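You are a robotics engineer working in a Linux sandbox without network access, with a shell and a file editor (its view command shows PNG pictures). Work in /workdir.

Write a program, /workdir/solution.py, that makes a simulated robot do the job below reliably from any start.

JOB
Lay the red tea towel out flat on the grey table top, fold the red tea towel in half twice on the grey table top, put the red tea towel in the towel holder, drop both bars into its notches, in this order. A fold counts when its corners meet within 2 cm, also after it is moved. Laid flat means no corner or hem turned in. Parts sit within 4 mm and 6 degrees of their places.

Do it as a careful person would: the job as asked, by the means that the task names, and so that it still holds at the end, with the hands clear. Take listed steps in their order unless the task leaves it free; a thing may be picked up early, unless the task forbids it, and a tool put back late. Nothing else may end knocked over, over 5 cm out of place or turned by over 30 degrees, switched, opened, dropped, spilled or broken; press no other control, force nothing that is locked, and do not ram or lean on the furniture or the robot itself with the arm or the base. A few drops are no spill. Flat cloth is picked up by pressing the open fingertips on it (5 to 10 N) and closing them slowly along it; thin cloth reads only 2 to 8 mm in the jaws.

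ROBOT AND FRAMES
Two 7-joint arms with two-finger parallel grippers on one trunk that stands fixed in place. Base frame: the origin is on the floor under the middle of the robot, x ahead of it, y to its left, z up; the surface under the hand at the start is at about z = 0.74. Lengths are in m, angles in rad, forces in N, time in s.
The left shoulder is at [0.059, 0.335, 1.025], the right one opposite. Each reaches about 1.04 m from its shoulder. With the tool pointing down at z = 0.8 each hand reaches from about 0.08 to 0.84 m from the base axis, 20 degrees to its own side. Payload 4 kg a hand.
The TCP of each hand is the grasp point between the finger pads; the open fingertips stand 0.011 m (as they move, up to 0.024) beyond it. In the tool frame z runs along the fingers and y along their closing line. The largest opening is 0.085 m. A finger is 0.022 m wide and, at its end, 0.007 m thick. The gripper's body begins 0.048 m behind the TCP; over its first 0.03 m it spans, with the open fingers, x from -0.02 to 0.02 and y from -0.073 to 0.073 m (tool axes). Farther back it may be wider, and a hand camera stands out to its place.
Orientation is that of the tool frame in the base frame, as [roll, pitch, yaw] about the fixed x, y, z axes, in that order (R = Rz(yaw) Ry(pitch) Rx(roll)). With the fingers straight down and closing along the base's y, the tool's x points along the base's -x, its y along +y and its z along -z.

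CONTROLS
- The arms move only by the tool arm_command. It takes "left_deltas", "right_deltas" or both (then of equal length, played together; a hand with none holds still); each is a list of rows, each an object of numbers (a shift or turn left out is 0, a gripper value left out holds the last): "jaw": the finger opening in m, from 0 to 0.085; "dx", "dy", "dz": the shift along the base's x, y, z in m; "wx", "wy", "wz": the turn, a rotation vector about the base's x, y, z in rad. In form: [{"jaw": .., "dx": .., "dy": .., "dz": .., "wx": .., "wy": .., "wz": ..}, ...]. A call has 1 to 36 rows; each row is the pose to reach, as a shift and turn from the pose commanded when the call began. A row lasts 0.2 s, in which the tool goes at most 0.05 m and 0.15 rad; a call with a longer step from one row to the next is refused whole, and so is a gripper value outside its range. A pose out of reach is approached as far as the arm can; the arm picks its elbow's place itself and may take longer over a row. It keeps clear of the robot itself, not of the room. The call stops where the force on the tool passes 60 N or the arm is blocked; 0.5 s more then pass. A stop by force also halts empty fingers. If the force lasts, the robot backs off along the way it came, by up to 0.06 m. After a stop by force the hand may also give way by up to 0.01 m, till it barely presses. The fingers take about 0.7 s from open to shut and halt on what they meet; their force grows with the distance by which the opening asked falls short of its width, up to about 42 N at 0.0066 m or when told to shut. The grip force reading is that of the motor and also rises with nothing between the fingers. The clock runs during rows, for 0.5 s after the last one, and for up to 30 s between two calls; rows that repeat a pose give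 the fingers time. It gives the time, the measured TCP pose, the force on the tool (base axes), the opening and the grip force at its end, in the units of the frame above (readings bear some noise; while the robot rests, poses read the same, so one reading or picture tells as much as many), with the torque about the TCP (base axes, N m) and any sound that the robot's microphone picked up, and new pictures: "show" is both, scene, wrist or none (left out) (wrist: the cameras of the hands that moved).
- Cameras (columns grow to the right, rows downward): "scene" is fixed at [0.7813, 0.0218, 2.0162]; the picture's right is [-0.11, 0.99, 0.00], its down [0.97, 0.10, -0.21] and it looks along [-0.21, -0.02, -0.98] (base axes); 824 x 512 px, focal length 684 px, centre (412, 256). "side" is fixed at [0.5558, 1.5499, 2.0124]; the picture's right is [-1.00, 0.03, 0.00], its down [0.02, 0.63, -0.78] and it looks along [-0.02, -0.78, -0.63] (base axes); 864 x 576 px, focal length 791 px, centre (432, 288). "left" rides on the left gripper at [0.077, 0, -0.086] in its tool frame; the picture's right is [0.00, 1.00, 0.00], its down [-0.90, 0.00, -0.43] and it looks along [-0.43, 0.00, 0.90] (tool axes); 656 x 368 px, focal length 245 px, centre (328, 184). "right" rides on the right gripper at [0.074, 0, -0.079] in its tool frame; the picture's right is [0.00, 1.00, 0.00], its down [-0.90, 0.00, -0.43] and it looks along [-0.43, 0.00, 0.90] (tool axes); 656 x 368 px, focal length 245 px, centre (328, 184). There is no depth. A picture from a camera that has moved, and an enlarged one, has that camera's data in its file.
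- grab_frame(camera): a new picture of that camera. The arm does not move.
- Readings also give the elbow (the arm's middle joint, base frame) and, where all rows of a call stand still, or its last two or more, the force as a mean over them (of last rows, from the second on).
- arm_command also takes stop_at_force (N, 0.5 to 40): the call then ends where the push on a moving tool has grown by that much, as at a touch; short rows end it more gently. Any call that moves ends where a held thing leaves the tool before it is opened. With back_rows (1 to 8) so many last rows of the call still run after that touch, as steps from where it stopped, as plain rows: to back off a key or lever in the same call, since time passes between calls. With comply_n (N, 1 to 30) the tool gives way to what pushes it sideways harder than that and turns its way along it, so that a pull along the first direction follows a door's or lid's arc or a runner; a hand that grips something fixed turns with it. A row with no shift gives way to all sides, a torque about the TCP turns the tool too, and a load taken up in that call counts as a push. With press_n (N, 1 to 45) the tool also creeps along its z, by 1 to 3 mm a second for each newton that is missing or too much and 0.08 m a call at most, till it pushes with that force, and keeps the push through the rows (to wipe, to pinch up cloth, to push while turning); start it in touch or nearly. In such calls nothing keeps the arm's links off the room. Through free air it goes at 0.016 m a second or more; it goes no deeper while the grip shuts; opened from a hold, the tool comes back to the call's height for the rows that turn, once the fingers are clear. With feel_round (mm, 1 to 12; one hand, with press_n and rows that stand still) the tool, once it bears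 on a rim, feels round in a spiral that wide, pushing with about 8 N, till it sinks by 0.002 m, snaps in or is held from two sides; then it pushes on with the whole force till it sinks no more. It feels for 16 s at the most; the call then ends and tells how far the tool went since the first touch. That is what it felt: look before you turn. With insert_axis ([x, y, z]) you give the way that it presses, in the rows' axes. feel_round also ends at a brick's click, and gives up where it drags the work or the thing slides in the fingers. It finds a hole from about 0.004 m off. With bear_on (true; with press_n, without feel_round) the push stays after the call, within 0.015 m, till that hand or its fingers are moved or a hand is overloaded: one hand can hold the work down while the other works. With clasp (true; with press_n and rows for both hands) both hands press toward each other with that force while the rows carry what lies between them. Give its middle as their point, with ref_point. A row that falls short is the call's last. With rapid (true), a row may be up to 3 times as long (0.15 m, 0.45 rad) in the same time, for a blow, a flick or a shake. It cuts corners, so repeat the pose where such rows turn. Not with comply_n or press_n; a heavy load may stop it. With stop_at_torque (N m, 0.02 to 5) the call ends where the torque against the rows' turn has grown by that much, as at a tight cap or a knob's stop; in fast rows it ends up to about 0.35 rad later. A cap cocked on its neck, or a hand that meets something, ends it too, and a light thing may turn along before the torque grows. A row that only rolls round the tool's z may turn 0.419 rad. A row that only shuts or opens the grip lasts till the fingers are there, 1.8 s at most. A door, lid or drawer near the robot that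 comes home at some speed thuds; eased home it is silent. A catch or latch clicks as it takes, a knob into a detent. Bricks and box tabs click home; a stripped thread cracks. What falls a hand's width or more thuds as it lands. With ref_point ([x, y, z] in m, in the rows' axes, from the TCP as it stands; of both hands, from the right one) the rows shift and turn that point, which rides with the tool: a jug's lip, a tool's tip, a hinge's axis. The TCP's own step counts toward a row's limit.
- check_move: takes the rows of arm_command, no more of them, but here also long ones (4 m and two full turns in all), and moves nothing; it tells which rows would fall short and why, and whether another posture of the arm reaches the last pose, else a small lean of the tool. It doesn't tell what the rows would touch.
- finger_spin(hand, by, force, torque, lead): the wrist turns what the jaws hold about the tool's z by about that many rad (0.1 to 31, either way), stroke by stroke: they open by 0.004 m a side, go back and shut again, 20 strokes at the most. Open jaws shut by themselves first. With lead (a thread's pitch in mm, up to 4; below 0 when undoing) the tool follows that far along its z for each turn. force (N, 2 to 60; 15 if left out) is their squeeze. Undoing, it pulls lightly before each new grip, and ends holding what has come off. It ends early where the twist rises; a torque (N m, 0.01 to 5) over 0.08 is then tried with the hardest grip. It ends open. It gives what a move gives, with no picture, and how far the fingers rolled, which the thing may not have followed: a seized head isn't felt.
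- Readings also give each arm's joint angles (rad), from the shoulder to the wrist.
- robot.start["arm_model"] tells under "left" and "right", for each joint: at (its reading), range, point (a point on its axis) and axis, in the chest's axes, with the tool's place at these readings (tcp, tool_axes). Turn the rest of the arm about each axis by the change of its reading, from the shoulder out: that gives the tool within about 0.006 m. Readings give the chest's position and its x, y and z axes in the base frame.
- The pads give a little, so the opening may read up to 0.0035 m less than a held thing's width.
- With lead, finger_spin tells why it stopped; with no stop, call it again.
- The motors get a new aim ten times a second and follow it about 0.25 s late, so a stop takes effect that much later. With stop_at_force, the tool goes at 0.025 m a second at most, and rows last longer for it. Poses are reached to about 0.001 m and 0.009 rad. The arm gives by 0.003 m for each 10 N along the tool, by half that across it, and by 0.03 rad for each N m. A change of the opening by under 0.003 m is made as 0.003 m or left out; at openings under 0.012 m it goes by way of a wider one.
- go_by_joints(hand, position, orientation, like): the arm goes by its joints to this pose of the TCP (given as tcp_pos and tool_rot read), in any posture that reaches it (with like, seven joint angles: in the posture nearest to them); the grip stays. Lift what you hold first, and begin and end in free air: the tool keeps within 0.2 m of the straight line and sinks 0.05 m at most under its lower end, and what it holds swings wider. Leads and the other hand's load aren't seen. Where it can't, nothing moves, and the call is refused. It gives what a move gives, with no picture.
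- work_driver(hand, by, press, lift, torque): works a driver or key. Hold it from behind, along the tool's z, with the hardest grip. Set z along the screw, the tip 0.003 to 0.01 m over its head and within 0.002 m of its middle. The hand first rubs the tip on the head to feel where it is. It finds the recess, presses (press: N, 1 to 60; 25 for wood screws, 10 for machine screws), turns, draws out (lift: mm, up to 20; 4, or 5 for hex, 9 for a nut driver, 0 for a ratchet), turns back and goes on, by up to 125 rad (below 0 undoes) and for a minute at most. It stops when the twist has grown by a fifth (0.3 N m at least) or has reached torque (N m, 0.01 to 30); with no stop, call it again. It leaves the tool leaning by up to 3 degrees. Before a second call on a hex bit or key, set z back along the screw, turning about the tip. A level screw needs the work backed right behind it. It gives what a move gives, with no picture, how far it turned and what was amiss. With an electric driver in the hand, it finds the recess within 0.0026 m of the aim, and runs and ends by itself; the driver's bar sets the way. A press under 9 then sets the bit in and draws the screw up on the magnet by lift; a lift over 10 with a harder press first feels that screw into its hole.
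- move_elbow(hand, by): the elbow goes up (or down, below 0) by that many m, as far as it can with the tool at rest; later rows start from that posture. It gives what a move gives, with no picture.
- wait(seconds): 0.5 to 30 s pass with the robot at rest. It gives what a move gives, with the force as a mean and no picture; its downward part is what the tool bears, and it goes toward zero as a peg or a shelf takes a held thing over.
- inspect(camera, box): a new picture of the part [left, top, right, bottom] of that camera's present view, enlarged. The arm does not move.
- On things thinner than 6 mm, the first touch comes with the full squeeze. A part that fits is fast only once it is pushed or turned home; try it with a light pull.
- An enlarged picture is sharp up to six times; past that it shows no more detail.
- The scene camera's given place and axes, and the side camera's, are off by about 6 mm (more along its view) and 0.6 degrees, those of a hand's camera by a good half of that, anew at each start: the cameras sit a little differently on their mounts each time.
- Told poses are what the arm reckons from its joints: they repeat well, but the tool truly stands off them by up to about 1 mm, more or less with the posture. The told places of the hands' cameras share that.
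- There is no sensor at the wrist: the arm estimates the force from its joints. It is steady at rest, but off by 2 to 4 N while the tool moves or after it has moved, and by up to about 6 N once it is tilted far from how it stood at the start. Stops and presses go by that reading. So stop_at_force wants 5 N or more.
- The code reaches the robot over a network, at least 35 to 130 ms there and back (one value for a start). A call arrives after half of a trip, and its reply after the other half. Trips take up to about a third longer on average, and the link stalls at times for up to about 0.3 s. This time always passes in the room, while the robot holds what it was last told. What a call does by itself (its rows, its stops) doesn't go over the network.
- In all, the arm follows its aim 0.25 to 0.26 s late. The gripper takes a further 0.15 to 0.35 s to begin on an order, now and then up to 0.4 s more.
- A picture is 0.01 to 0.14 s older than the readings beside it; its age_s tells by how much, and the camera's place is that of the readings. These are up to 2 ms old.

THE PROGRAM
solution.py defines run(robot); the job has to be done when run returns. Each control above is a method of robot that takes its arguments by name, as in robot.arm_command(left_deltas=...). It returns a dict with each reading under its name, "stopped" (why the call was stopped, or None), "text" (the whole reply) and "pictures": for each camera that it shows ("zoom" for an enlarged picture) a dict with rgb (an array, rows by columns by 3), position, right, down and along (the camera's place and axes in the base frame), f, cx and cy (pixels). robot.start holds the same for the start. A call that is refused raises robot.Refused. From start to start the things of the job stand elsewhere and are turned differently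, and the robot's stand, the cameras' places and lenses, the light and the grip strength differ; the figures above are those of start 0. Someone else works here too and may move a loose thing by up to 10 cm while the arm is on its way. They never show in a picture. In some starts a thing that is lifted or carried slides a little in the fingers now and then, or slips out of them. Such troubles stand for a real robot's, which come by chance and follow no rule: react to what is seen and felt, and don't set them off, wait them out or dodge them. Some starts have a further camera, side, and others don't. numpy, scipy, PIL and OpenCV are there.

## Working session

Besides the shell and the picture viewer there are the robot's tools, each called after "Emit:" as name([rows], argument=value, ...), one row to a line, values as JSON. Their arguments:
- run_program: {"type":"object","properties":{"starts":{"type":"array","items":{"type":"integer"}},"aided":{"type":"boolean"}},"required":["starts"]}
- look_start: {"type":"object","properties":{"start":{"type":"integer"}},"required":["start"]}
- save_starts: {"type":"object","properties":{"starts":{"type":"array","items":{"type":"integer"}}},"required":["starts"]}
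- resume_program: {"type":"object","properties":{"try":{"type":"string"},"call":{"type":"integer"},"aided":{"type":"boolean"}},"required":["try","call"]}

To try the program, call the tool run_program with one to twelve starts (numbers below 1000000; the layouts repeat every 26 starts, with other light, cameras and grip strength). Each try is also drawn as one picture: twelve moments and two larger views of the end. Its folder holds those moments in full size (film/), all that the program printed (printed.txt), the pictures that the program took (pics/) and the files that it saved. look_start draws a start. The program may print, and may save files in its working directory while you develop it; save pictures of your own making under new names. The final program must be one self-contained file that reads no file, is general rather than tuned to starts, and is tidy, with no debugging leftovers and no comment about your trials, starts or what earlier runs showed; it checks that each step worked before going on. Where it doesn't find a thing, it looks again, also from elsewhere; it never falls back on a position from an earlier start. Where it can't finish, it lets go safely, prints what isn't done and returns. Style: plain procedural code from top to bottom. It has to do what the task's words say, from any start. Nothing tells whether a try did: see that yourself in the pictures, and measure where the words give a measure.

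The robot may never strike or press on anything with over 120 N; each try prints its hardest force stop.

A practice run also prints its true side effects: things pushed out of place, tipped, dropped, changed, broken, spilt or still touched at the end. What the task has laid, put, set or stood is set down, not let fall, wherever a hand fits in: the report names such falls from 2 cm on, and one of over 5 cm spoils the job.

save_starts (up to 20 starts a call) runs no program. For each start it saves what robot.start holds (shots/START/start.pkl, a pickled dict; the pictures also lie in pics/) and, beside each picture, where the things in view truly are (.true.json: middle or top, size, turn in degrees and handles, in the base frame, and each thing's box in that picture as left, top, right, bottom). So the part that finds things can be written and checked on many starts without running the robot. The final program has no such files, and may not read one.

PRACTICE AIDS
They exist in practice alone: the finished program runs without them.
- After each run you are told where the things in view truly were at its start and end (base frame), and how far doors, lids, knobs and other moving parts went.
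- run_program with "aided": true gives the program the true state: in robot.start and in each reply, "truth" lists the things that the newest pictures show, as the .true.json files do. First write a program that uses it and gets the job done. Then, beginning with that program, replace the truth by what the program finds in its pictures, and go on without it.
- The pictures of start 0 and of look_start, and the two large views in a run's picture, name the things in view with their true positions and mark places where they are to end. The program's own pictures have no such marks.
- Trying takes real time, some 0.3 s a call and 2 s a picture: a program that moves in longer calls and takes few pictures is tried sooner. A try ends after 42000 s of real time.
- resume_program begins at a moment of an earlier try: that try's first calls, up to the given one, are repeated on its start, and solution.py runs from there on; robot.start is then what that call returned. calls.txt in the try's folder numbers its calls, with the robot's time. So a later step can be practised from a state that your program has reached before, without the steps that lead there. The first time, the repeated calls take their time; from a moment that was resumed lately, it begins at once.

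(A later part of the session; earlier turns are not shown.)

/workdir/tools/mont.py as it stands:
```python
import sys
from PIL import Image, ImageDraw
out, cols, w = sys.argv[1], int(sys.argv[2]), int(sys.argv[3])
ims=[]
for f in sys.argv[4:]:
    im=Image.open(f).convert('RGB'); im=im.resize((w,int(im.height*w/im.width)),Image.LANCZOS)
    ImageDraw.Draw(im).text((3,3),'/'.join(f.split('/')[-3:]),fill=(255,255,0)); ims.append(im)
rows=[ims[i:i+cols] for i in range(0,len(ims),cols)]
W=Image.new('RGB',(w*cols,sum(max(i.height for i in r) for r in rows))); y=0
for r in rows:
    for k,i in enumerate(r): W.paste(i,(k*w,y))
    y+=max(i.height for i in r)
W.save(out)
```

```bash
cd /workdir && cat main.py dev.py exp.py solution.py tools/solution_full.py tools/last.sh; cat find.py bars.py
```

```text
# ---------------------------------------------------------------- the job

def find_holder():
    """Finds the holder roughly in the first pictures, or else in new ones with the hands moved aside."""
    pics = [S["now"]["pictures"][name] for name in ("scene", "right", "left")]
    for y in (0.45, 0.15, None):
        for pic in pics:
            if (pose := rough_holder(pic, *EVERYWHERE)) is not None:
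                return pose
        if y is not None:
            pics = list(look({h: {"tip": at([0.4, SIDE[h] * y], 0.4), "yaw": math.pi} for h in HANDS}).values()) + [grab("scene")]
    raise Trouble("the holder is not found")


def table_edges(pics):
    x, y = S["holder"][:2]
    return np.array([table_edge(pics, (0.12, y + 0.26), (x - 0.1, y + 0.7), 0, 1),
                     table_edge(pics, (x - 0.2, y + 0.55), (x + 0.25, y + 1.0), 1, -1)], float)


def set_zone(near, left, right):
    S["wall"] = left - TABLE[1]
    S["table"] = {"near": near, "front": max(near + 0.035, 0.37), "far": near + TABLE[0], "left": left, "right": right,
                  "middle": max((left + right) / 2, right + LONG / 2 + 0.025)}


def find_zone(scene):
    """Finds the table's near and left edges and the room that holder and bars leave; an edge counts once two looks agree on it."""
    x, y = S["holder"][:2]
    seen = [table_edges([scene])]
    near, left = np.where(np.isnan(seen[0]), (x - 0.3, y + 0.8), seen[0])
    set_zone(near, left, y + HOLDER[1] / 2)
    edges = np.full(2, np.nan)
    for step in (0.1, 0.03, 0.17, 0.0):
        seen.append(table_edges(survey_pictures(S["table"]["front"] + step)))
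        edges = np.where(np.isnan(edges) & (np.abs(seen[-1] - seen[:-1]) < 0.035).any(0), seen[-1], edges)
        log("edges", seen[0], seen[-1])
        if not np.isnan(edges).any():
            break
    else:
        raise Trouble("the table's edges are not found")
    xy = S["holder"][:2] - [0.12, 0.0]
    pic = look({"right": over("right", xy, math.pi, 0.47)})["right"]
    pose = rough_holder(pic, xy - 0.4, xy + 0.4)
    S["holder"] = S["holder"] if pose is None else pose
    ends = [bar[1] + abs(math.sin(bar[2])) * BAR / 2 for bar in rough_bars(pic, xy - 0.4, xy + 0.4)]
    set_zone(*edges, max([p[1] for p in box_corners(S["holder"], HOLDER, 0.0)] + ends))
    log("zone", {k: round(float(v), 3) for k, v in S["table"].items()}, S["holder"], np.array(ends))


def stow_towel():
    """Lays the towel flat, folds it twice and puts it in the holder; whenever a check fails, it begins again."""
    for _ in range(P["attempts"]):
        carried = False
        try:
            flat = lay_flat(); log("FLAT")
            length, breadth = flat["length"] / 2, flat["breadth"] / 2
            first_fold(flat); log("FOLD1")
            strip = measure(survey(), 0.004)
            check_shape(strip, flat["length"] + 0.001, breadth, P["slack1"], "first fold")
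            second_fold(strip)
            middle = square_up(strip); log("FOLD2")
            down = along(see_holder()[0][2] - math.pi / 2)
            stack = see_stack("right", middle, down); st("stack")
            check_shape(stack, length, breadth, P["slack2"], "second fold")
            carried = True
            into_holder(stack); log("IN")
            check_in_holder(length, breadth)
            return
        except Retry as why:
            log("AGAIN:", str(why)[:70])
            if carried:
                let_go(["right"])
                fetch_back()
            recover()
    raise Trouble("the towel does not lie folded in the holder")
import time, pickle, os, re
T0=time.time()
START=int(re.search(r'start(\d+)',os.getcwd()).group(1)) if 'start' in os.getcwd() else -1
def log(*a):
    with open('log.txt','a') as f: print(*[np.round(x,3).tolist() if isinstance(x,np.ndarray) else round(x,4) if isinstance(x,float) else x for x in a],file=f)
def begin(robot):
    S['robot']=robot; note(robot.start); S['arms']=robot.start['arm_model']
    for h in HANDS: read_hand(h)
    S['cams']=dict(robot.start.get('pictures') or {})
def cam(name):
    if name not in S['cams']:
        S['cams'][name]=note(S['robot'].grab_frame(camera=name))['pictures'][name]
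    return S['cams'][name]
def thing(name,key=None):
    return [t for t in S['truth'] if t['name']==name and (key is None or key in t)]
def tc(): return np.array(thing('red tea towel')[0]['own_corners'])
def st(tag):
    n=S['now']; t=thing('red tea towel') if 'truth' in S else None
    log(f"[{tag}] t={n['time_s']} real={time.time()-T0:.0f}", *(f"{h[0]}:{np.round(tip_of(h),3).tolist()} y{math.degrees(S[h]['yaw']):.0f} w={n[h+'_width']} F={n[h+'_contact_force']}" for h in HANDS))
    if t and tag[0]!='_': log('      ',t[0]['own_corners'],t[0]['lies_open'],t[0]['top_z'], {k:v for k,v in t[0].items() if k not in ('name','centre','corners','top_z','own_corners','lies_open','box')} or '')
NS=[0]
def keep(tag,rgb):
    NS[0]+=1; cv2.imwrite(f'v{NS[0]:02d}_{tag}.jpg',np.clip(rgb,0,255).astype(np.uint8)[...,::-1],[cv2.IMWRITE_JPEG_QUALITY,90])
def zoom(name,c,r,tag=None):
    if name=='side' and 'side' not in S['cams']: name='scene'
    pic=cam(name); u=project(pic,c); k=pic['f']*r/((np.array(c)-pic['position'])@pic['along']); h,w=pic['rgb'].shape[:2]
    b=[max(0,u[0]-k*w/h),max(0,u[1]-k),min(w,u[0]+k*w/h),min(h,u[1]+k)]
    try: p=note(S['robot'].inspect(camera=name,box=[int(x) for x in b]))['pictures']['zoom']
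    except Exception as e: log('zoom failed',e); return None
    if tag: keep(tag,p['rgb'])
    return p
def snap(name,tag=None):
    p=note(S['robot'].grab_frame(camera=name))['pictures'][name]
    if tag: keep(tag,p['rgb'])
    return p
def draw(view,tips=(),marks=()):
    im=np.ascontiguousarray(np.clip(view['rgb'],0,255).astype(np.uint8)); im[~view['known']]//=3
    P=lambda p:tuple(int(round(x)) for x in ((np.asarray(p)[:2]-view['low'])/view['cell'])[::-1])
    for p,f in zip(view['outline'][::2],view['free'][::2]): cv2.circle(im,P(p),0,(0,255,0) if f else (255,0,255))
    for t in tips:
        for e in t['edges']: cv2.line(im,P(t['point']),P(t['point']+0.03*e),(0,0,255),1)
        cv2.putText(im,f"{math.degrees(t['angle']):.0f} b{t['blunt']*1000:.0f} w{t['weave']:.1f} {t['runs'][0]*100:.0f}/{t['runs'][1]*100:.0f}",(min(P(t['point'])[0],im.shape[1]-140),P(t['point'])[1]),0,0.45,(0,255,255) if t['clean'] else (255,255,0),1)
    for m in marks: cv2.circle(im,P(m),4,(0,255,255),1)
    return im
def show(tag,view,tips=(),marks=(),pics=None):
    if view is None: log('no view',tag); return
    if 'truth' in S and thing('red tea towel'): marks=list(marks)+list(tc())
    keep(tag,draw(view,tips,marks))
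    if pics: pickle.dump((pics,S.get('truth')),open(f'v{NS[0]:02d}_{tag}.pkl','wb'))
def jaws(h,tag):
    if not P.get('jaws'): return
    p=note(S['robot'].inspect(camera=h,box=[228,150,428,262]))['pictures']['zoom']; keep(tag+h[0],p['rgb'])
P=dict(tries=12,attempts=2,explicit=int(START in (3,13)),slack1=0.009,slack2=0.012,slack3=0.015,jaws=0)
def jw(h,tag): keep(tag,note(S['robot'].inspect(camera=h,box=[218,126,438,250]))['pictures']['zoom']['rgb'])
def set_table(tb):
    near=tb[0]-0.345; S['wall']=tb[1]-0.499
    S['table']=dict(right=tb[1]-0.134,near=near,far=tb[0]+0.345,left=tb[1]+0.499,middle=tb[1]+0.183,front=max(near+0.035,0.37))
def gaps():
    if 'truth' not in S or not thing('red tea towel'): return ''
    c=tc(); return np.round([norm(c[i]-c[j]) for i,j in ((0,1),(3,2),(0,3),(1,2),(0,2),(1,3))],3)
def truth_of(name):
    return [(t['centre'],t['yaw'],t.get('tilt')) for t in thing(name,'centre')] if 'truth' in S else ''
def dump(tag,pic):
    pickle.dump((pic,S.get('truth')),open(f'v{NS[0]:02d}_{tag}.pkl','wb'))
def restore(robot,folder,jaws=None):
    import ast
    S['robot']=robot; note(robot.start); S['cams']={}; S['arms']=robot.start.get('arm_model') or pickle.load(open('/workdir/shots/13/start.pkl','rb'))['arm_model']
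    for h in HANDS:
        read_hand(h); S[h]['jaw']=0.0 if width(h)<0.012 else None
    lines=open(f'/workdir/runs/{folder}/log.txt').read().split('\n')
    z=[l for l in lines if l.startswith('zone')][0]
    S['table']=ast.literal_eval(z[5:z.index('}')+1]); S['holder']=np.array(ast.literal_eval(z[z.index('}')+2:z.index(']')+1]))
    S['wall']=S['table']['left']-TABLE[1]
    m=[np.array(ast.literal_eval(l[6:l.index(']')+1])) for l in lines if l.startswith('mount')]
    if m: S['mount']=dict(zip(HANDS,m)); S['calibrated']=True
    with open('log.txt','a') as f:
        print(z,file=f)
        for l in lines:
            if l.startswith('mount'): print(l,file=f)
TR=[]
def trace(rows,options):
    n=S['now']; TR.append((rows,{k:v for k,v in options.items()},{k:v for k,v in n.items() if k.endswith(('angles','elbow','tcp_pos','tool_rot')) or k=='time_s'}))
    pickle.dump(TR,open('joints.pkl','wb'))
def watch(hand,course):
    low,high=np.transpose(S['arms'][hand]['range']); room=np.minimum(course-low,high-course).min(0); w=wall_gap(hand,course)
    if room.min()<0.05 or w<0.03: log('   watch',hand,'joint',int(room.argmin())+1,float(room.min()),'wall',float(w))
def on_plane(pic, pixels, z):
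    px = np.asarray(pixels, float)
    ray = pic["along"] + ((px[..., :1] - pic["cx"]) * pic["right"] + (px[..., 1:] - pic["cy"]) * pic["down"]) / pic["f"]
    return pic["position"] + ray * (z - pic["position"][2]) / ray[..., 2:]
def saved_view(folder):
    import glob
    pics,_=pickle.load(open(sorted(glob.glob(f'/workdir/runs/{folder}/v*_measure.pkl'))[-1],'rb')); return zone_view(pics,0.004)
def jz(h,tag): keep(tag,note(S['robot'].inspect(camera=h,box=[258,150,398,229]))['pictures']['zoom']['rgb'])
def tryit(f,*a,**k):
    try: return f(*a,**k)
    except Retry as e: log('RETRY',str(e)[:70])
def next_variant():
    q=open('/workdir/queue.txt').read().strip().split('\n'); open('/workdir/queue.txt','w').write('\n'.join(q[1:])+'\n')
    log('VARIANT',q[0]); P.update(eval('dict('+q[0]+')'))
for f in ('core','find','cloth','fold','bars','main','dev','exp'): exec(open(f'/workdir/{f}.py').read())
def run(robot):
    restore(robot,'030_start13'); P['jaws']=1
    try:
        strip=outline_box(saved_view('030_start13'),[0,1.])
        second_fold(strip)
        middle=square_up(strip)
        see_stack('right',middle,np.array([0,-1.])); st('stack')
    except (Trouble,Retry) as why: log('TROUBLE',why)
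for f in ('core','find','cloth','fold','bars','main','dev','exp'): exec(open(f'/workdir/{f}.py').read())
def run(robot):
    begin(robot)
    try:
        S['holder']=find_holder(); find_zone(robot.start['pictures']['scene'])
        stow_towel()
        drop_bars(); log('BARS')
    except (Trouble,Retry) as why: log('TROUBLE',why)
    st('end'); log('gaps',gaps(),truth_of('towel holder'),truth_of('dark wooden bar'))
cd /workdir; date; d=$(ls -td runs/0* | head -1); echo $d; tail -n +4 $d/log.txt | grep -v -E "${3:-^   tight}" | cut -c1-200; python3 tools/mont.py /tmp/m.jpg ${1:-4} ${2:-450} $d/v*.jpg
# ---------------------------------------------------------------- finding the table, the holder and the bars

def ramp(values, zero, one):
    return np.clip((values - zero) / (one - zero), 0.0, 1.0)


def looks_like(rgb, shown):
    """How much each place looks like the table, the holder's pale wood and a bar's dark wood, from 0 to 1."""
    red, yellow, light = tints(rgb, shown)
    return {"table": ramp(np.hypot(red, yellow), 0.13, 0.07) * ramp(np.abs(light), 0.7, 0.45),
            "holder": ramp(yellow, 0.08, 0.42) * ramp(red, 0.8, 0.6),
            "bar": ramp(red, 0.1, 0.3) * ramp(red, 0.95, 0.75) * ramp(light, -0.05, -0.3) * ramp(yellow - 0.5 * red, 0.25, 0.15)}


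def table_edge(pics, low, high, axis, sign):
    """Where between low and high the grey top begins (sign 1) or ends (sign -1) along x (axis 0) or y (axis 1); None if not seen."""
    cell, steps, seen = 0.002, 0.0, 0.0
    for pic in pics:
        rgb, shown = from_above(pic, low, high, 0.0, cell)
        if shown.sum() > 500:
            rgb = cv2.blur(rgb, (7, 1) if axis == 0 else (1, 7))
            grey, plain = looks_like(rgb, shown)["table"] > 0.3, tints(rgb, shown)[0] < 0.4
            tone, grey, plain, shown = (np.moveaxis(a, axis, 0)[::-sign] for a in (np.log(rgb + 6.0), grey, plain, shown))
            shown = ndimage.binary_erosion(shown[:-4] & shown[4:], np.ones((1, 9)))
            change = np.minimum(np.linalg.norm(tone[4:] - tone[:-4], axis=2), 0.15)
            steps, seen = steps + (change * (shown & grey[:-4] & plain[4:])).sum(1), seen + shown.sum(1)
    rows = np.arange(low[axis], high[axis], cell)[::-sign][2:-2]
    step = steps / np.maximum(seen, 100) * np.ones(len(rows))
    sharp = np.flatnonzero(step > max(0.05, 0.7 * step.max()))
    return float(np.mean(rows[sharp[sharp < sharp[0] + 5]])) if len(sharp) else None


def best_match(pic, kind, low, high, height, shape, ring, angles):
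    """Candidates (score, x, y, angle), the best first, for a filled rectangle of that kind with a clear ring round it."""
    cell = 0.004
    rgb, shown = from_above(pic, low, high, height, cell)
    likeness = looks_like(cv2.GaussianBlur(rgb, (0, 0), 0.5), shown)[kind].astype(np.float32)
    field = np.where(shown, likeness - 0.5, 0.0).astype(np.float32)
    reach = np.arange(-(k := int(norm(shape) / 2 / cell) + 8), k + 1) * cell
    x, y = np.meshgrid(reach, reach, indexing="ij")
    scores = []
    for angle in angles:
        out = np.maximum(np.abs(x * math.cos(angle) + y * math.sin(angle)) - shape[0] / 2, np.abs(y * math.cos(angle) - x * math.sin(angle)) - shape[1] / 2)
        inside, outside = (out < 0) & (out > -0.012), (out > 0.004) & (out < 0.004 + ring)
        scores.append(cv2.filter2D(field, -1, (inside / inside.sum() - outside / outside.sum()).astype(np.float32), borderType=cv2.BORDER_CONSTANT))
    score, turned = np.max(scores, 0), np.argmax(scores, 0)
    peaks = np.argwhere((score == ndimage.maximum_filter(score, 7)) & (score > 0.3))
    return sorted(((score[i, j], low[0] + i * cell, low[1] + j * cell, angles[turned[i, j]]) for i, j in peaks), reverse=True)


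def placed(pose, points):
    """Points given in a thing's own axes, in the base frame."""
    return pose[:2] + np.outer(points[:, 0], along(pose[2])) + np.outer(points[:, 1], across(along(pose[2])))


def fit_edges(pic, kind, pose, model):
    """Refines a pose (x, y, angle, height of the foot) by edge points (u, v, top, bottom, outward u, outward v); None if they don't fit."""
    pose, model, eye = np.array(pose, float), np.array(model, float), np.array(pic["position"])
    rgb, shown = from_above(pic, pose[:2] - 0.3, pose[:2] + 0.3, 0.0, 0.004)
    for reach in (0.021, 0.006, 0.003):
        steps = np.arange(-reach - 0.003, reach + 0.0031, 0.00025)
        points, normals = placed(pose, model), placed(np.r_[0.0, 0.0, pose[2]], model[:, 4:])
        z = TOP + np.where(np.sum((eye[:2] - points) * normals, 1) < 0, model[:, 2], model[:, 3])
        xy = points[:, None] + steps[:, None] * normals[:, None]
        colours, free = sample(pic, np.dstack([xy, np.broadcast_to(z[:, None] + pose[3], xy.shape[:2])]))
        like = looks_like(np.vstack([colours.reshape(-1, 3), rgb[shown]]), np.r_[np.zeros(free.size, bool), np.ones(shown.sum(), bool)])
        like = like[kind][:free.size].reshape(free.shape)
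        slope = np.abs(ndimage.gaussian_filter1d(colours[..., 0] - colours[..., 2], 3, axis=1, order=1, mode="nearest"))
        edge = (slope / (np.median(slope.max(1)) + 1e-6))[:, 12:-12] * ramp(like[:, :-24] - like[:, 24:], 0.1, 0.4)
        edge *= free[:, :-24] & free[:, 24:]
        good = edge.max(1) > 0.35
        if min(np.sum(good & (model[:, 4:] @ side > 0.5)) for side in ((1, 0), (-1, 0), (0, 1), (0, -1))) < 3:
            return None
        rays = ((points + steps[12:-12][edge.argmax(1)][:, None] * normals - eye[:2]) / (eye[2] - z - pose[3])[:, None])[good]

        def misfit(p):
            return np.sum((eye[:2] + rays * (eye[2] - z[good] - p[3])[:, None] - placed(p, model[good])) * normals[good], 1)

        fit = optimize.least_squares(misfit, pose, loss="soft_l1" if reach > 0.01 else "cauchy", f_scale=0.0006)
        pose = fit.x
    S["fit"] = (kind, int(good.sum()), len(good), round(float(np.median(np.abs(fit.fun))), 5))
    return pose if np.median(np.abs(fit.fun)) < 0.0012 and good.mean() > 0.35 else None


def rough_holder(pic, low, high):
    """The holder's pose (x, y, angle of its short sides, 0), or None."""
    found = best_match(pic, "holder", low, high, RIM, HOLDER, 0.016, np.radians(np.arange(-45, 46, 3)))
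    return np.r_[found[0][1:], 0.0] if found else None


def exact_holder(pic, pose):
    clear = [v for v in np.linspace(-0.156, 0.156, 53) if abs(abs(v) - NOTCH_AT - 0.003) > 0.032]
    model = [(s * HOLDER[0] / 2, v, RIM, 0.0, s, 0) for s in (-1, 1) for v in clear]
    model += [(u, s * HOLDER[1] / 2, RIM, 0.0, 0, s) for s in (-1, 1) for u in np.linspace(-0.11, 0.11, 25)]
    return fit_edges(pic, "holder", pose, model)


def rough_bars(pic, low, high):
    """The poses (x, y, angle, height of the foot) of the bars that the picture shows, the plainest first."""
    found, bars = [], []
    for foot in (0.0, 0.02, NOTCH_FLOOR - 0.004, 0.055):
        matches = best_match(pic, "bar", low, high, foot + CAP / 2, (BAR, SHAFT), 0.008, np.radians(np.arange(-88, 91, 2)))
        found += [(*match, foot) for match in matches]
    for score, *pose in sorted(found, reverse=True):
        if score > 0.42 and all(abs((pose[:2] - b[:2]) @ across(along(b[2]))) > 0.025 or abs(wrap(pose[2] - b[2], math.pi)) > 0.4 for b in bars):
            bars.append(np.array(pose))
    return bars[:2]


def exact_bar(pic, pose):
    model = [(u, s * SHAFT / 2, (CAP + SHAFT) / 2, (CAP - SHAFT) / 2, 0, s) for s in (-1, 1) for u in np.linspace(-0.105, 0.105, 12)]
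    model += [(s * BAR / 2, v, CAP - 0.001, 0.001, s, 0) for s in (-1, 1) for v in np.linspace(-0.007, 0.007, 10)]
    return fit_edges(pic, "bar", pose, model)
# ---------------------------------------------------------------- the bars

def box_corners(pose, size, height):
    """The corners of a level rectangle round a pose."""
    return [at(p, height) for p in placed(pose, np.array([[-1, -1], [-1, 1], [1, 1], [1, -1]]) * size / 2)]


def see_holder():
    """Measures the holder from above with the right hand's camera; gives its pose and the enlarged picture."""
    for tries in range(5):
        guess = S["holder"]
        jaw = 0.0 if holds("right") else 0.085
        pic = look({"right": {**over("right", guess[:2], math.pi, 0.44 + 0.02 * tries, 0.22), "jaw": jaw}})["right"]
        pose = rough_holder(pic, guess[:2] - 0.35, guess[:2] + 0.35)
        if pose is not None and norm(pose[:2] - guess[:2]) < 0.025:
            pic = enlarged("right", pic, box_corners(pose, HOLDER + (0.13, 0.08), RIM))
            exact = exact_holder(pic, pose)
            keep("holder", pic["rgb"]); dump("holder", pic); log("holder", pose, exact is not None and exact.round(4).tolist(), S.get("fit"), truth_of("towel holder"))
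            if exact is not None:
                S["holder"] = np.r_[exact[:3], 0.0]
                return S["holder"], pic
        elif pose is None:
            pose = rough_holder(grab("scene"), *EVERYWHERE)
        S["holder"] = guess if pose is None else pose
    raise Trouble("the holder is not found")


def notch_line(holder, side):
    """The pose of a bar that sits in the holder's left (side 1) or right (side -1) pair of notches."""
    return np.r_[holder[:2] + side * NOTCH_AT * across(along(holder[2])), holder[2], NOTCH_FLOOR - (CAP - SHAFT) / 2]


def lies_on(bar, line):
    return norm(bar[:2] - line[:2]) < 0.05 and abs((bar[:2] - line[:2]) @ across(along(line[2]))) < 0.015 and abs(wrap(bar[2] - line[2], math.pi)) < 0.1


def sits(bar, line):
    """Whether a measured bar lies where a seated one does."""
    if bar is None:
        return False
    off = np.r_[(bar - line)[:2] @ turn([0, 0, line[2]])[:2, :2], wrap(bar[2] - line[2], math.pi), bar[3] - line[3]]
    log("seated?", off.round(4).tolist(), S.get("fit"))
    return bool(np.all(np.abs(off) < [0.003, 0.004, 0.025, 0.005]))


def loose_bars(holder, taken):
    """Yields rough poses of bars that are not in their notches, looking in one place after the other."""
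    for offset in ((-0.2, 0.0), (0.0, 0.0), None, (-0.1, 0.25), (0.2, 0.0)):
        if offset is None:
            bars = rough_bars(grab("scene"), *EVERYWHERE)
        else:
            xy = holder[:2] + offset
            bars = rough_bars(look({"right": {**over("right", xy, math.pi, 0.4), "jaw": 0.05}})["right"], xy - 0.35, xy + 0.35)
        log("bars at", offset, [b.round(3).tolist() for b in bars])
        yield from (bar for bar in sorted(bars, key=lambda b: (b[3] < 0.03, b[0])) if not any(lies_on(bar, line) for line in taken))


def see_bar(guess):
    """Measures a bar from close above; None if it is not there."""
    for _ in range(3):
        yaw = math.pi + wrap(guess[2] + math.pi / 2, math.pi)
        pic = look({"right": {**over("right", guess[:2], yaw, guess[3] + 0.24, 0.1), "jaw": 0.05}})["right"]
        bars = rough_bars(pic, guess[:2] - 0.28, guess[:2] + 0.28)
        bar = min(bars, key=lambda b: norm(b[:2] - guess[:2]) + 2 * abs((b[:2] - guess[:2]) @ across(along(guess[2]))), default=None)
        if bar is None:
            return None
        if norm(bar[:2] - guess[:2]) < 0.025:
            pic = enlarged("right", pic, box_corners(bar, np.array([BAR + 0.07, 0.12]), bar[3]))
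            exact = exact_bar(pic, bar)
            keep("bar", pic["rgb"]); dump("bar", pic); log("bar", bar, exact is not None and exact.round(4).tolist(), S.get("fit"), truth_of("dark wooden bar"))
            if exact is not None:
                return np.r_[exact[:3], exact[3] if exact[3] > 0.006 else 0.0]
        guess = bar
    return None


def bar_grip(pose, yaw, offset, pitch, lift=0.0):
    """The hand's goal on a bar's shaft, so far from its middle and leaning along it by pitch."""
    tip = at(pose[:2] + offset * along(yaw), pose[3] + CAP / 2 + lift) + (0.008 - 0.008 * abs(pitch)) * tool_axes(yaw, pitch * along(yaw))[:, 2]
    return {"tip": tip, "yaw": yaw, "lean": pitch * along(yaw)}


def plan_grip(bar, line, holder):
    """Yaws at the bar and at its notches, offset and pitch with which the arm reaches both and the fingers clear the prongs."""
    prongs = placed(holder, np.array([(u * HOLDER[0] / 2, v * NOTCH_AT + w) for u in (-1, 1) for v in (-1, 1) for w in (-0.02, 0.0, 0.02)]))
    plans = []
    for yaws in ((wrap(bar[2], math.pi) + i * math.pi, line[2] + j * math.pi) for i in range(3) for j in range(3)):
        for offset in np.linspace(-0.06, 0.06, 13):
            near = np.abs((prongs - bar[:2] - offset * along(yaws[0])) @ np.array([along(yaws[0]), across(along(yaws[0]))]).T)
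            touches = np.any((near[:, 0] < 0.026) & (near[:, 1] < 0.054))
            for pitch in np.linspace(-0.5, 0.5, 11):
                plans.append((abs(offset) * 8 + abs(pitch) + touches + 0.05 * abs(yaws[0] - yaws[1]) + 0.1 * abs(yaws[1] - math.pi), *yaws, offset, pitch))
    for _, first, second, offset, pitch in sorted(plans):
        goals = [bar_grip(pose, yaw, offset, pitch, lift) for pose, yaw in ((bar, first), (line, second)) for lift in (0.0, 0.08)]
        spans = [posture("right", g["tip"], tool_axes(g["yaw"], g["lean"])) for g in goals]
        if all(0.277 < s < 0.71 and b < 1.88 for s, b in spans) and all(yaw_room("right", g["tip"], g["yaw"]) > 0.3 for g in goals):
            return first, second, offset, pitch
    raise Retry("a bar is out of reach")


def lower(goal):
    """Lowers the right hand gently to its goal; gives by how much something keeps it higher."""
    move({"right": goal}, speed=0.02, stop_at_force=6)
    return tip_of("right")[2] - goal["tip"][2]


def check_bar_held():
    if not SHAFT - 0.005 < width("right") < SHAFT + 0.002:
        raise Retry("the bar is not in the hand")


def rise(height):
    move({"right": {"tip": at(S["right"]["tip"], max(height, S["right"]["tip"][2] - TOP))}})


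def set_bar(bar, side):
    """Takes a bar and lowers it into a pair of notches, shifting it lengthwise if an end cap lands on the prongs."""
    line = notch_line(S["holder"], side)
    first, second, offset, pitch = plan_grip(bar, line, S["holder"])
    log("plan", first, second, offset, pitch)
    move({"right": [{**bar_grip(bar, first, offset, pitch, 0.09), "jaw": 0.026}, bar_grip(bar, first, offset, pitch, 0.025)]})
    if lower(bar_grip(bar, first, offset, pitch)) > 0.005:
        raise Retry("the fingers met something beside the bar")
    move({"right": [{"jaw": 0.0}, {}, {}, {}]})
    check_bar_held()
    carry = CARRY - line[3]
    pic = move({"right": [bar_grip(bar, first, offset, pitch, max(0.01, CARRY - bar[3])), bar_grip(line, second, offset, pitch, carry)]},
               speed=0.12, show="wrist")["pictures"]["right"]
    check_bar_held()
    seen = rough_holder(pic, line[:2] - 0.35, line[:2] + 0.35)
    log("holder still?", None if seen is None else (seen - S["holder"]).round(3).tolist(), truth_of("dark wooden bar"))
    if seen is None or norm(seen[:2] - S["holder"][:2]) > 0.012 or abs(seen[2] - S["holder"][2]) > 0.06:
        line = notch_line(see_holder()[0], side)
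        second += wrap(line[2] - second, math.pi)
    move({"right": [bar_grip(line, second, offset, pitch, carry), bar_grip(line, second, offset, pitch, 0.032)]}, speed=0.12)
    check_bar_held()
    heights = []
    for shift in (0.0, 0.003, -0.003, 0.006, -0.006, 0.01, -0.01, 0.0):
        goal = bar_grip(line, second, offset + shift, pitch)
        if heights:
            move({"right": [{"tip": S["right"]["tip"] + 0.005 * UP}, {"tip": goal["tip"] + (heights[-1] + 0.005) * UP}]})
        heights.append(lower(goal)); log("shift", shift, "high", heights[-1])
        if heights[-1] < max(0.007, heights[0] - 0.006):
            return


def drop_bars():
    """Goes on until the pictures show a bar seated in each pair of notches."""
    for _ in range(8):
        try:
            holder, pic = see_holder()
            lines = {side: notch_line(holder, side) for side in (-1, 1)}
            bars = rough_bars(pic, holder[:2] - 0.25, holder[:2] + 0.25)
            seated = [side for side, line in lines.items() if sits(exact_bar(pic, line), line)]
            taken = [side for side, line in lines.items() if side in seated or any(lies_on(bar, line) for bar in bars)]
            if len(taken) == 2:
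                seated += [side for side in taken if side not in seated and sits(see_bar(lines[side]), lines[side])]
            log("seated", seated, "taken", taken)
            if len(seated) == 2:
                return
            side = next(s for s in lines if s not in (seated if len(taken) == 2 else taken))
            guesses = [lines[side]] if side in taken else loose_bars(holder, [lines[s] for s in taken])
            bar = next((b for b in map(see_bar, guesses) if b is not None), None)
            if bar is None:
                raise Retry("no loose bar is seen")
            set_bar(bar, side)
        except Retry as why:
            log("again:", str(why)[:70])
            if holds("right"):
                lower({"tip": at(S["right"]["tip"], 0.003)})
        move({"right": [{"jaw": 0.026}, {}, {}, {}]})
        rise(0.14)
    raise Trouble("the bars are not both in their notches")
```

```bash
cd /workdir && ls runs | tr '\n' ' ' | cut -c1-1500; echo; for d in runs/051_start13 runs/055_start13 runs/056_start13; do echo == $d; tail -n +4 $d/log.txt | grep -v tight | cut -c1-190; ls $d | grep jpg | tr '\n' ' '; done
```

```text
002_start0 003_start0 004_start1 004_start10 004_start11 004_start12 004_start2 004_start3 004_start4 004_start5 004_start6 004_start7 004_start8 004_start9 005_start11 005_start18 005_start3 005_start5 005_start7 005_start9 006_start11 007_start11 008_start11 009_start11 010_start11 011_start11 012_start0 012_start18 012_start3 012_start4 012_start7 012_start9 013_start18 014_start18 015_start18 016_start18 017_start18 018_start18 019_start18 020_start18 021_start0 021_start18 021_start3 021_start4 021_start7 021_start9 022_start18 023_start0 023_start1 023_start13 023_start17 023_start6 023_start9 024_start0 024_start13 024_start18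 024_start3 024_start4 024_start9 025_start13 026_start13 027_start0 027_start13 027_start18 027_start3 027_start4 027_start9 028_start11 028_start13 028_start18 028_start4 028_start7 028_start9 029_start0 030_start13 030_start18 030_start3 030_start4 030_start7 030_start9 031_start13 032_start13 033_start13 034_start13 035_start13 036_start13 037_start13 038_start13 039_start13 040_start4 041_start13 042_start13 043_start13 044_start13 045_start0 045_start15 045_start18 045_start3 045_start4 045_start7 046_start13 047_start13 048_start13 049_start13 050_start13 051_start13 052_start13 053_start0 053_start13 053_start18 053_start3 053_start7 053_start9 054_start13 055_start13 056_start13 

== runs/051_start13
VARIANT x=1
box [0.456, 0.19] 90.0 0.4936 0.1783 0.0079 0.0062 [0.001, 0.008, 0.003, 0.004] [0.501, 0.19] free 1.0
ends [0.55, -0.039] [0.551, 0.418]
   elbow left 0.414 0.199 0.187 1.6 None
   elbow left 0.414 -0.6514 -0.646 4.5 None
[shut] t=215.9 real=89 l:[0.529, 0.418, 0.743] y270 w=0.0027 F=[2.8, 2.2, 7.1] r:[0.37, -0.359, 0.99] y180 w=0.0852 F=[-1.8, 1.0, 0.0]
       [[0.375, 0.437, 0.754], [0.379, 0.431, 0.751], [0.375, -0.059, 0.741], [0.375, -0.055, 0.743]] 0.5 0.755 
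[curled] t=221.9 real=155 l:[0.527, 0.418, 0.839] y270 w=0.0135 F=[-0.9, 1.0, -1.3] r:[0.37, -0.359, 0.99] y180 w=0.0852 F=[-1.7, 0.2, -1.1]
       [[0.372, 0.436, 0.754], [0.377, 0.43, 0.751], [0.375, -0.059, 0.741], [0.375, -0.055, 0.743]] 0.51 0.754 
[shut] t=229.9 real=203 l:[0.53, -0.039, 0.743] y270 w=0.0039 F=[2.2, 0.9, 6.0] r:[0.37, -0.359, 0.99] y180 w=0.0852 F=[-1.7, 0.5, -0.9]
       [[0.372, 0.436, 0.754], [0.376, 0.43, 0.751], [0.379, -0.06, 0.741], [0.379, -0.055, 0.743]] 0.5 0.754 
[door] t=235.9 real=272 l:[0.524, 0.42, 0.747] y90 w=0.0033 F=[-0.9, 0.0, 0.6] r:[0.37, -0.359, 0.99] y180 w=0.0852 F=[-1.4, 0.6, -0.8]
       [[0.371, 0.436, 0.754], [0.375, 0.43, 0.751], [0.375, 0.384, 0.755], [0.381, 0.358, 0.748]] 0.25 0.773 
[rough] t=242.4 real=307 l:[0.444, 0.314, 0.954] y180 w=0.0852 F=[-0.3, 1.3, -1.1] r:[0.37, -0.359, 0.99] y180 w=0.0852 F=[-1.9, 0.8, 0.0]
       [[0.371, 0.436, 0.754], [0.375, 0.43, 0.751], [0.375, 0.383, 0.755], [0.381, 0.358, 0.748]] 0.25 0.774 
edge [0.547, 0.419]
pair [0.553, 0.419] C [0.545, 0.219]
[shut] t=250.8 real=373 l:[0.528, 0.418, 0.745] y270 w=0.0051 F=[0.7, -1.0, 6.2] r:[0.521, 0.22, 0.746] y90 w=0.0024 F=[0.0, 2.1, 6.7]
       [[0.373, 0.434, 0.754], [0.377, 0.429, 0.751], [0.377, 0.381, 0.754], [0.384, 0.356, 0.748]] 0.23 0.773 
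[hang] t=254.2 real=421 l:[0.454, 0.208, 0.946] y270 w=0.0036 F=[1.1, 0.7, 0.7] r:[0.454, 0.01, 0.944] y90 w=0.0021 F=[-2.3, 1.4, -1.1]
       [[0.454, 0.222, 0.779], [0.463, 0.212, 0.781], [0.428, 0.214, 0.787], [0.433, 0.213, 0.784]] 0.06 0.956 
gaps [0.014, 0.006, 0.023, 0.036, 0.028, 0.03]
[over] t=257.9 real=465 l:[0.24, 0.206, 0.821] y270 w=0.0036 F=[0.3, 0.6, 0.0] r:[0.241, 0.01, 0.821] y90 w=0.0021 F=[-1.0, 1.3, -0.2]
       [[0.253, 0.221, 0.655], [0.259, 0.211, 0.658], [0.226, 0.213, 0.662], [0.23, 0.215, 0.659]] 0.06 0.833 
[laid] t=261.7 real=521 l:[0.582, 0.207, 0.752] y270 w=0.0036 F=[-0.7, 0.2, -0.7] r:[0.582, 0.011, 0.752] y90 w=0.0021 F=[-1.9, 0.7, -0.2]
       [[0.422, 0.22, 0.752], [0.422, 0.216, 0.748], [0.425, 0.213, 0.76], [0.424, 0.216, 0.757]] 0.24 0.765 
gaps [0.006, 0.004, 0.007, 0.013, 0.011, 0.009]
gaps [0.006, 0.005, 0.007, 0.014, 0.012, 0.009]
box [0.511, 0.102] -88.2 0.2455 0.1769 0.0053 0.0039 [0.002, 0.001, 0.005, 0.008] [0.252, 0.18] free 1.0
[stack] t=272.8 real=575 l:[0.391, 0.539, 0.99] y180 w=0.0303 F=[-0.2, -0.5, -0.8] r:[0.5, 0.109, 0.954] y180 w=0.0852 F=[-1.2, -0.6, -1.4]
       [[0.422, 0.22, 0.752], [0.422, 0.216, 0.748], [0.425, 0.213, 0.761], [0.424, 0.216, 0.757]] 0.25 0.761 
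v01_curl.jpg v02_curled.jpg v03_regrip.jpg v04_landed.jpg v05_rough.jpg v06_roughz.jpg v07_pair.jpg v08_C.jpg v09_hang.jpg v10_hang.jpg v11_stack.jpg == runs/055_start13
box [0.456, 0.19] 90.0 0.4936 0.1783 0.0079 0.0062 [0.001, 0.008, 0.003, 0.004] [0.501, 0.19] free 1.0
   elbow left 0.414 0.1987 0.213 1.6 None
   elbow left 0.414 -0.6516 -0.646 4.6 None
[shut] t=216.1 real=62 l:[0.529, 0.416, 0.743] y270 w=0.0027 F=[2.4, 1.2, 7.2] r:[0.39, -0.36, 0.989] y180 w=0.0852 F=[-2.7, 1.1, 0.0]
       [[0.375, 0.436, 0.754], [0.38, 0.431, 0.751], [0.375, -0.059, 0.741], [0.375, -0.055, 0.743]] 0.5 0.755 
[shut] t=229.5 real=142 l:[0.53, -0.039, 0.743] y270 w=0.0045 F=[1.2, 0.7, 6.5] r:[0.39, -0.36, 0.989] y180 w=0.0852 F=[-2.0, 0.6, -0.8]
       [[0.368, 0.433, 0.754], [0.373, 0.428, 0.751], [0.379, -0.061, 0.741], [0.379, -0.056, 0.743]] 0.5 0.754 
[swing] t=233.3 real=176 l:[0.415, 0.189, 0.925] y180 w=0.0027 F=[-0.2, 0.2, -0.3] r:[0.39, -0.359, 0.989] y180 w=0.0852 F=[-1.4, 0.7, -0.9]
       [[0.368, 0.433, 0.754], [0.373, 0.428, 0.751], [0.378, 0.15, 0.771], [0.374, 0.185, 0.774]] 0.3 0.936 
[swing] t=236.4 real=203 l:[0.408, 0.298, 0.911] y127 w=0.0027 F=[0.3, 0.2, -0.3] r:[0.39, -0.36, 0.989] y180 w=0.0852 F=[-1.6, 0.6, -0.7]
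       [[0.368, 0.433, 0.754], [0.373, 0.428, 0.751], [0.392, 0.33, 0.751], [0.397, 0.332, 0.757]] 0.28 0.922 
[swing] t=238.1 real=217 l:[0.512, 0.352, 0.84] y90 w=0.0027 F=[-1.3, -0.3, -0.4] r:[0.39, -0.36, 0.989] y180 w=0.0852 F=[-1.8, 0.8, -0.4]
       [[0.368, 0.433, 0.754], [0.373, 0.428, 0.751], [0.4, 0.353, 0.752], [0.417, 0.358, 0.745]] 0.27 0.851 
[swing] t=239.3 real=226 l:[0.515, 0.383, 0.8] y90 w=0.0027 F=[0.1, -0.8, -0.1] r:[0.39, -0.36, 0.989] y180 w=0.0852 F=[-2.0, 0.8, -0.3]
       [[0.368, 0.433, 0.754], [0.373, 0.428, 0.751], [0.394, 0.356, 0.754], [0.41, 0.363, 0.744]] 0.26 0.812 
[door] t=240.8 real=240 l:[0.526, 0.416, 0.75] y90 w=0.0027 F=[1.0, 0.6, 0.4] r:[0.39, -0.359, 0.989] y180 w=0.0852 F=[-1.4, 0.5, -0.4]
       [[0.368, 0.438, 0.754], [0.372, 0.432, 0.75], [0.382, 0.368, 0.751], [0.405, 0.372, 0.743]] 0.25 0.784 
[shut] t=247.8 real=294 l:[0.528, 0.416, 0.744] y90 w=0.0024 F=[2.1, 0.3, 6.1] r:[0.39, -0.36, 0.989] y180 w=0.0852 F=[-1.4, 0.2, 0.3]
       [[0.374, 0.442, 0.754], [0.378, 0.436, 0.75], [0.386, 0.371, 0.751], [0.408, 0.375, 0.743]] 0.25 0.785 
[shut] t=254.8 real=338 l:[0.529, 0.416, 0.745] y90 w=0.0039 F=[2.1, 0.2, 6.9] r:[0.39, -0.36, 0.989] y180 w=0.0852 F=[-1.7, 0.0, 0.2]
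       [[0.375, 0.443, 0.754], [0.379, 0.437, 0.75], [0.386, 0.372, 0.751], [0.409, 0.375, 0.743]] 0.24 0.785 
[shut] t=263.0 real=397 l:[0.528, 0.416, 0.745] y90 w=0.0039 F=[1.4, 0.2, 8.0] r:[0.518, 0.218, 0.746] y90 w=0.0036 F=[1.8, 0.5, 6.3]
       [[0.371, 0.439, 0.754], [0.376, 0.434, 0.75], [0.385, 0.369, 0.751], [0.407, 0.373, 0.743]] 0.23 0.785 
[hang] t=266.1 real=421 l:[0.454, 0.227, 0.946] y90 w=0.0039 F=[-1.1, 1.0, -1.1] r:[0.453, 0.029, 0.944] y90 w=0.0021 F=[-1.3, 1.0, -0.8]
       [[0.447, 0.256, 0.78], [0.471, 0.237, 0.781], [0.425, 0.237, 0.79], [0.44, 0.204, 0.8]] 0.07 0.963 
gaps [0.031, 0.038, 0.056, 0.047, 0.031, 0.049]
[over] t=269.1 real=443 l:[0.239, 0.227, 0.82] y90 w=0.0039 F=[-0.8, -1.0, 0.7] r:[0.24, 0.031, 0.82] y90 w=0.0021 F=[-0.4, -0.1, -0.3]
       [[0.245, 0.256, 0.656], [0.258, 0.236, 0.656], [0.211, 0.239, 0.664], [0.224, 0.21, 0.673]] 0.07 0.836 
[laid] t=272.7 real=471 l:[0.637, 0.227, 0.752] y90 w=0.0039 F=[-0.1, 1.0, 1.0] r:[0.636, 0.031, 0.753] y90 w=0.0021 F=[-1.4, 1.4, 0.4]
       [[0.479, 0.255, 0.749], [0.476, 0.243, 0.745], [0.48, 0.237, 0.759], [0.494, 0.211, 0.745]] 0.25 0.771 
gaps [0.013, 0.033, 0.046, 0.016, 0.02, 0.036]
box [0.563, 0.131] -89.2 0.2467 0.1758 0.008 0.0062 [0.004, 0.004, 0.008, 0.011] [0.255, 0.179] free 1.0
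[stack] t=282.1 real=495 l:[0.39, 0.558, 0.99] y180 w=0.03 F=[0.0, 0.5, 0.8] r:[0.548, 0.123, 0.952] y180 w=0.0852 F=[0.0, 0.6, -1.3]
       [[0.479, 0.255, 0.75], [0.476, 0.243, 0.745], [0.479, 0.237, 0.759], [0.493, 0.211, 0.745]] 0.25 0.767 
v01_flap.jpg v02_regrip.jpg v03_swing.jpg v04_swing.jpg v05_swing.jpg v06_swing.jpg v07_hover.jpg v08_landed.jpg v09_door.jpg v10_open.jpg v11_open.jpg v12_pair.jpg v13_C.jpg v14_hang.jpg v15_stack.jpg == runs/056_start13
box [0.456, 0.19] 90.0 0.4936 0.1783 0.0079 0.0062 [0.001, 0.008, 0.003, 0.004] [0.501, 0.19] free 1.0
   elbow left 0.414 0.1987 0.213 1.5 None
   elbow left 0.414 -0.6516 -0.648 4.5 None
[shut] t=215.3 real=69 l:[0.529, 0.417, 0.743] y270 w=0.0051 F=[1.7, 0.0, 6.9] r:[0.39, -0.36, 0.99] y180 w=0.0852 F=[-2.0, 2.2, -0.5]
       [[0.376, 0.437, 0.754], [0.38, 0.432, 0.751], [0.375, -0.06, 0.741], [0.375, -0.055, 0.743]] 0.5 0.756 
[shut] t=228.5 real=149 l:[0.529, -0.039, 0.743] y270 w=0.0039 F=[1.6, -0.4, 7.6] r:[0.39, -0.36, 0.99] y180 w=0.0852 F=[-1.7, 1.9, -0.6]
       [[0.373, 0.436, 0.754], [0.377, 0.43, 0.751], [0.378, -0.06, 0.741], [0.378, -0.055, 0.743]] 0.49 0.754 
[swing] t=232.1 real=179 l:[0.525, 0.19, 0.905] y180 w=0.0027 F=[-1.7, -0.6, 0.6] r:[0.39, -0.36, 0.99] y180 w=0.0852 F=[-1.5, 1.8, -0.4]
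       [[0.371, 0.434, 0.754], [0.376, 0.429, 0.751], [0.512, 0.13, 0.754], [0.507, 0.136, 0.759]] 0.29 0.917 
[swing] t=235.1 real=200 l:[0.517, 0.298, 0.886] y133 w=0.0027 F=[-0.8, -0.2, 0.1] r:[0.39, -0.36, 0.99] y180 w=0.0852 F=[-1.5, 1.9, -0.4]
       [[0.371, 0.434, 0.754], [0.376, 0.429, 0.751], [0.455, 0.228, 0.757], [0.462, 0.226, 0.759]] 0.25 0.897 
[swing] t=237.1 real=214 l:[0.497, 0.371, 0.825] y90 w=0.0027 F=[-1.0, -0.2, 1.0] r:[0.39, -0.36, 0.99] y180 w=0.0852 F=[-1.3, 2.0, -0.7]
       [[0.371, 0.434, 0.754], [0.376, 0.429, 0.751], [0.45, 0.272, 0.753], [0.468, 0.264, 0.755]] 0.25 0.836 
[swing] t=238.4 real=225 l:[0.496, 0.394, 0.795] y90 w=0.0027 F=[0.7, -0.8, 0.7] r:[0.39, -0.359, 0.99] y180 w=0.0852 F=[-1.1, 1.6, -0.4]
       [[0.371, 0.434, 0.754], [0.376, 0.429, 0.751], [0.448, 0.291, 0.758], [0.455, 0.288, 0.766]] 0.25 0.805 
[door] t=239.9 real=237 l:[0.526, 0.416, 0.751] y90 w=0.0027 F=[-1.8, 2.3, 2.7] r:[0.39, -0.36, 0.99] y180 w=0.0852 F=[-0.9, 1.3, -0.5]
       [[0.37, 0.436, 0.754], [0.375, 0.431, 0.75], [0.445, 0.316, 0.755], [0.445, 0.315, 0.762]] 0.25 0.784 
[shut] t=247.1 real=276 l:[0.529, 0.416, 0.746] y90 w=0.0072 F=[1.9, 0.2, 7.4] r:[0.39, -0.36, 0.99] y180 w=0.0852 F=[-1.1, 1.1, -0.3]
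       [[0.369, 0.436, 0.754], [0.373, 0.431, 0.75], [0.444, 0.317, 0.755], [0.444, 0.316, 0.761]] 0.24 0.783 
[shut] t=255.3 real=360 l:[0.529, 0.416, 0.746] y90 w=0.0072 F=[1.2, 0.1, 7.7] r:[0.517, 0.218, 0.747] y90 w=0.0048 F=[1.2, 0.6, 7.0]
       [[0.365, 0.433, 0.754], [0.369, 0.428, 0.75], [0.443, 0.317, 0.754], [0.443, 0.315, 0.76]] 0.23 0.779 
[hang] t=258.4 real=394 l:[0.452, 0.228, 0.945] y90 w=0.0033 F=[0.6, -0.5, 0.7] r:[0.454, 0.03, 0.945] y90 w=0.0024 F=[-0.7, 0.6, -1.7]
       [[0.439, 0.245, 0.768], [0.449, 0.237, 0.77], [0.455, 0.176, 0.805], [0.458, 0.171, 0.817]] 0.08 0.967 
gaps [0.013, 0.013, 0.091, 0.071, 0.08, 0.082]
[over] t=262.1 real=436 l:[0.241, 0.227, 0.82] y90 w=0.0033 F=[-0.6, 1.0, 2.2] r:[0.241, 0.031, 0.822] y90 w=0.0024 F=[-1.5, 0.1, -0.8]
       [[0.224, 0.245, 0.644], [0.232, 0.235, 0.647], [0.22, 0.233, 0.664], [0.24, 0.176, 0.69]] 0.07 0.842 
[laid] t=265.6 real=477 l:[0.636, 0.228, 0.753] y90 w=0.0033 F=[-1.2, 0.2, 2.9] r:[0.635, 0.031, 0.751] y90 w=0.0024 F=[-0.8, 0.1, 0.3]
       [[0.473, 0.253, 0.752], [0.474, 0.247, 0.748], [0.478, 0.239, 0.754], [0.513, 0.187, 0.743]] 0.23 0.784 
gaps [0.007, 0.064, 0.077, 0.011, 0.014, 0.072]
box [0.564, 0.133] -89.3 0.2423 0.1807 0.0077 0.0051 [0.0, 0.004, 0.005, 0.011] [0.245, 0.188] free 1.0
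[stack] t=275.7 real=514 l:[0.391, 0.558, 0.99] y180 w=0.03 F=[-0.2, 0.6, -0.1] r:[0.547, 0.123, 0.951] y180 w=0.0852 F=[-1.4, 0.7, -0.5]
       [[0.474, 0.252, 0.753], [0.475, 0.247, 0.748], [0.48, 0.24, 0.755], [0.514, 0.187, 0.743]] 0.26 0.768 
v01_flap.jpg v02_regrip.jpg v03_swing.jpg v04_swing.jpg v05_swing.jpg v06_swing.jpg v07_hover.jpg v08_landed.jpg v09_door.jpg v10_open.jpg v11_pair.jpg v12_C.jpg v13_hang.jpg v14_stack.jpg 
```

```bash
cd /workdir && python3 tools/mont.py /tmp/m.jpg 3 640 runs/055_start13/v0[3-9]*.jpg runs/055_start13/v14*.jpg runs/055_start13/v15*.jpg
```

```text
(no output)
```

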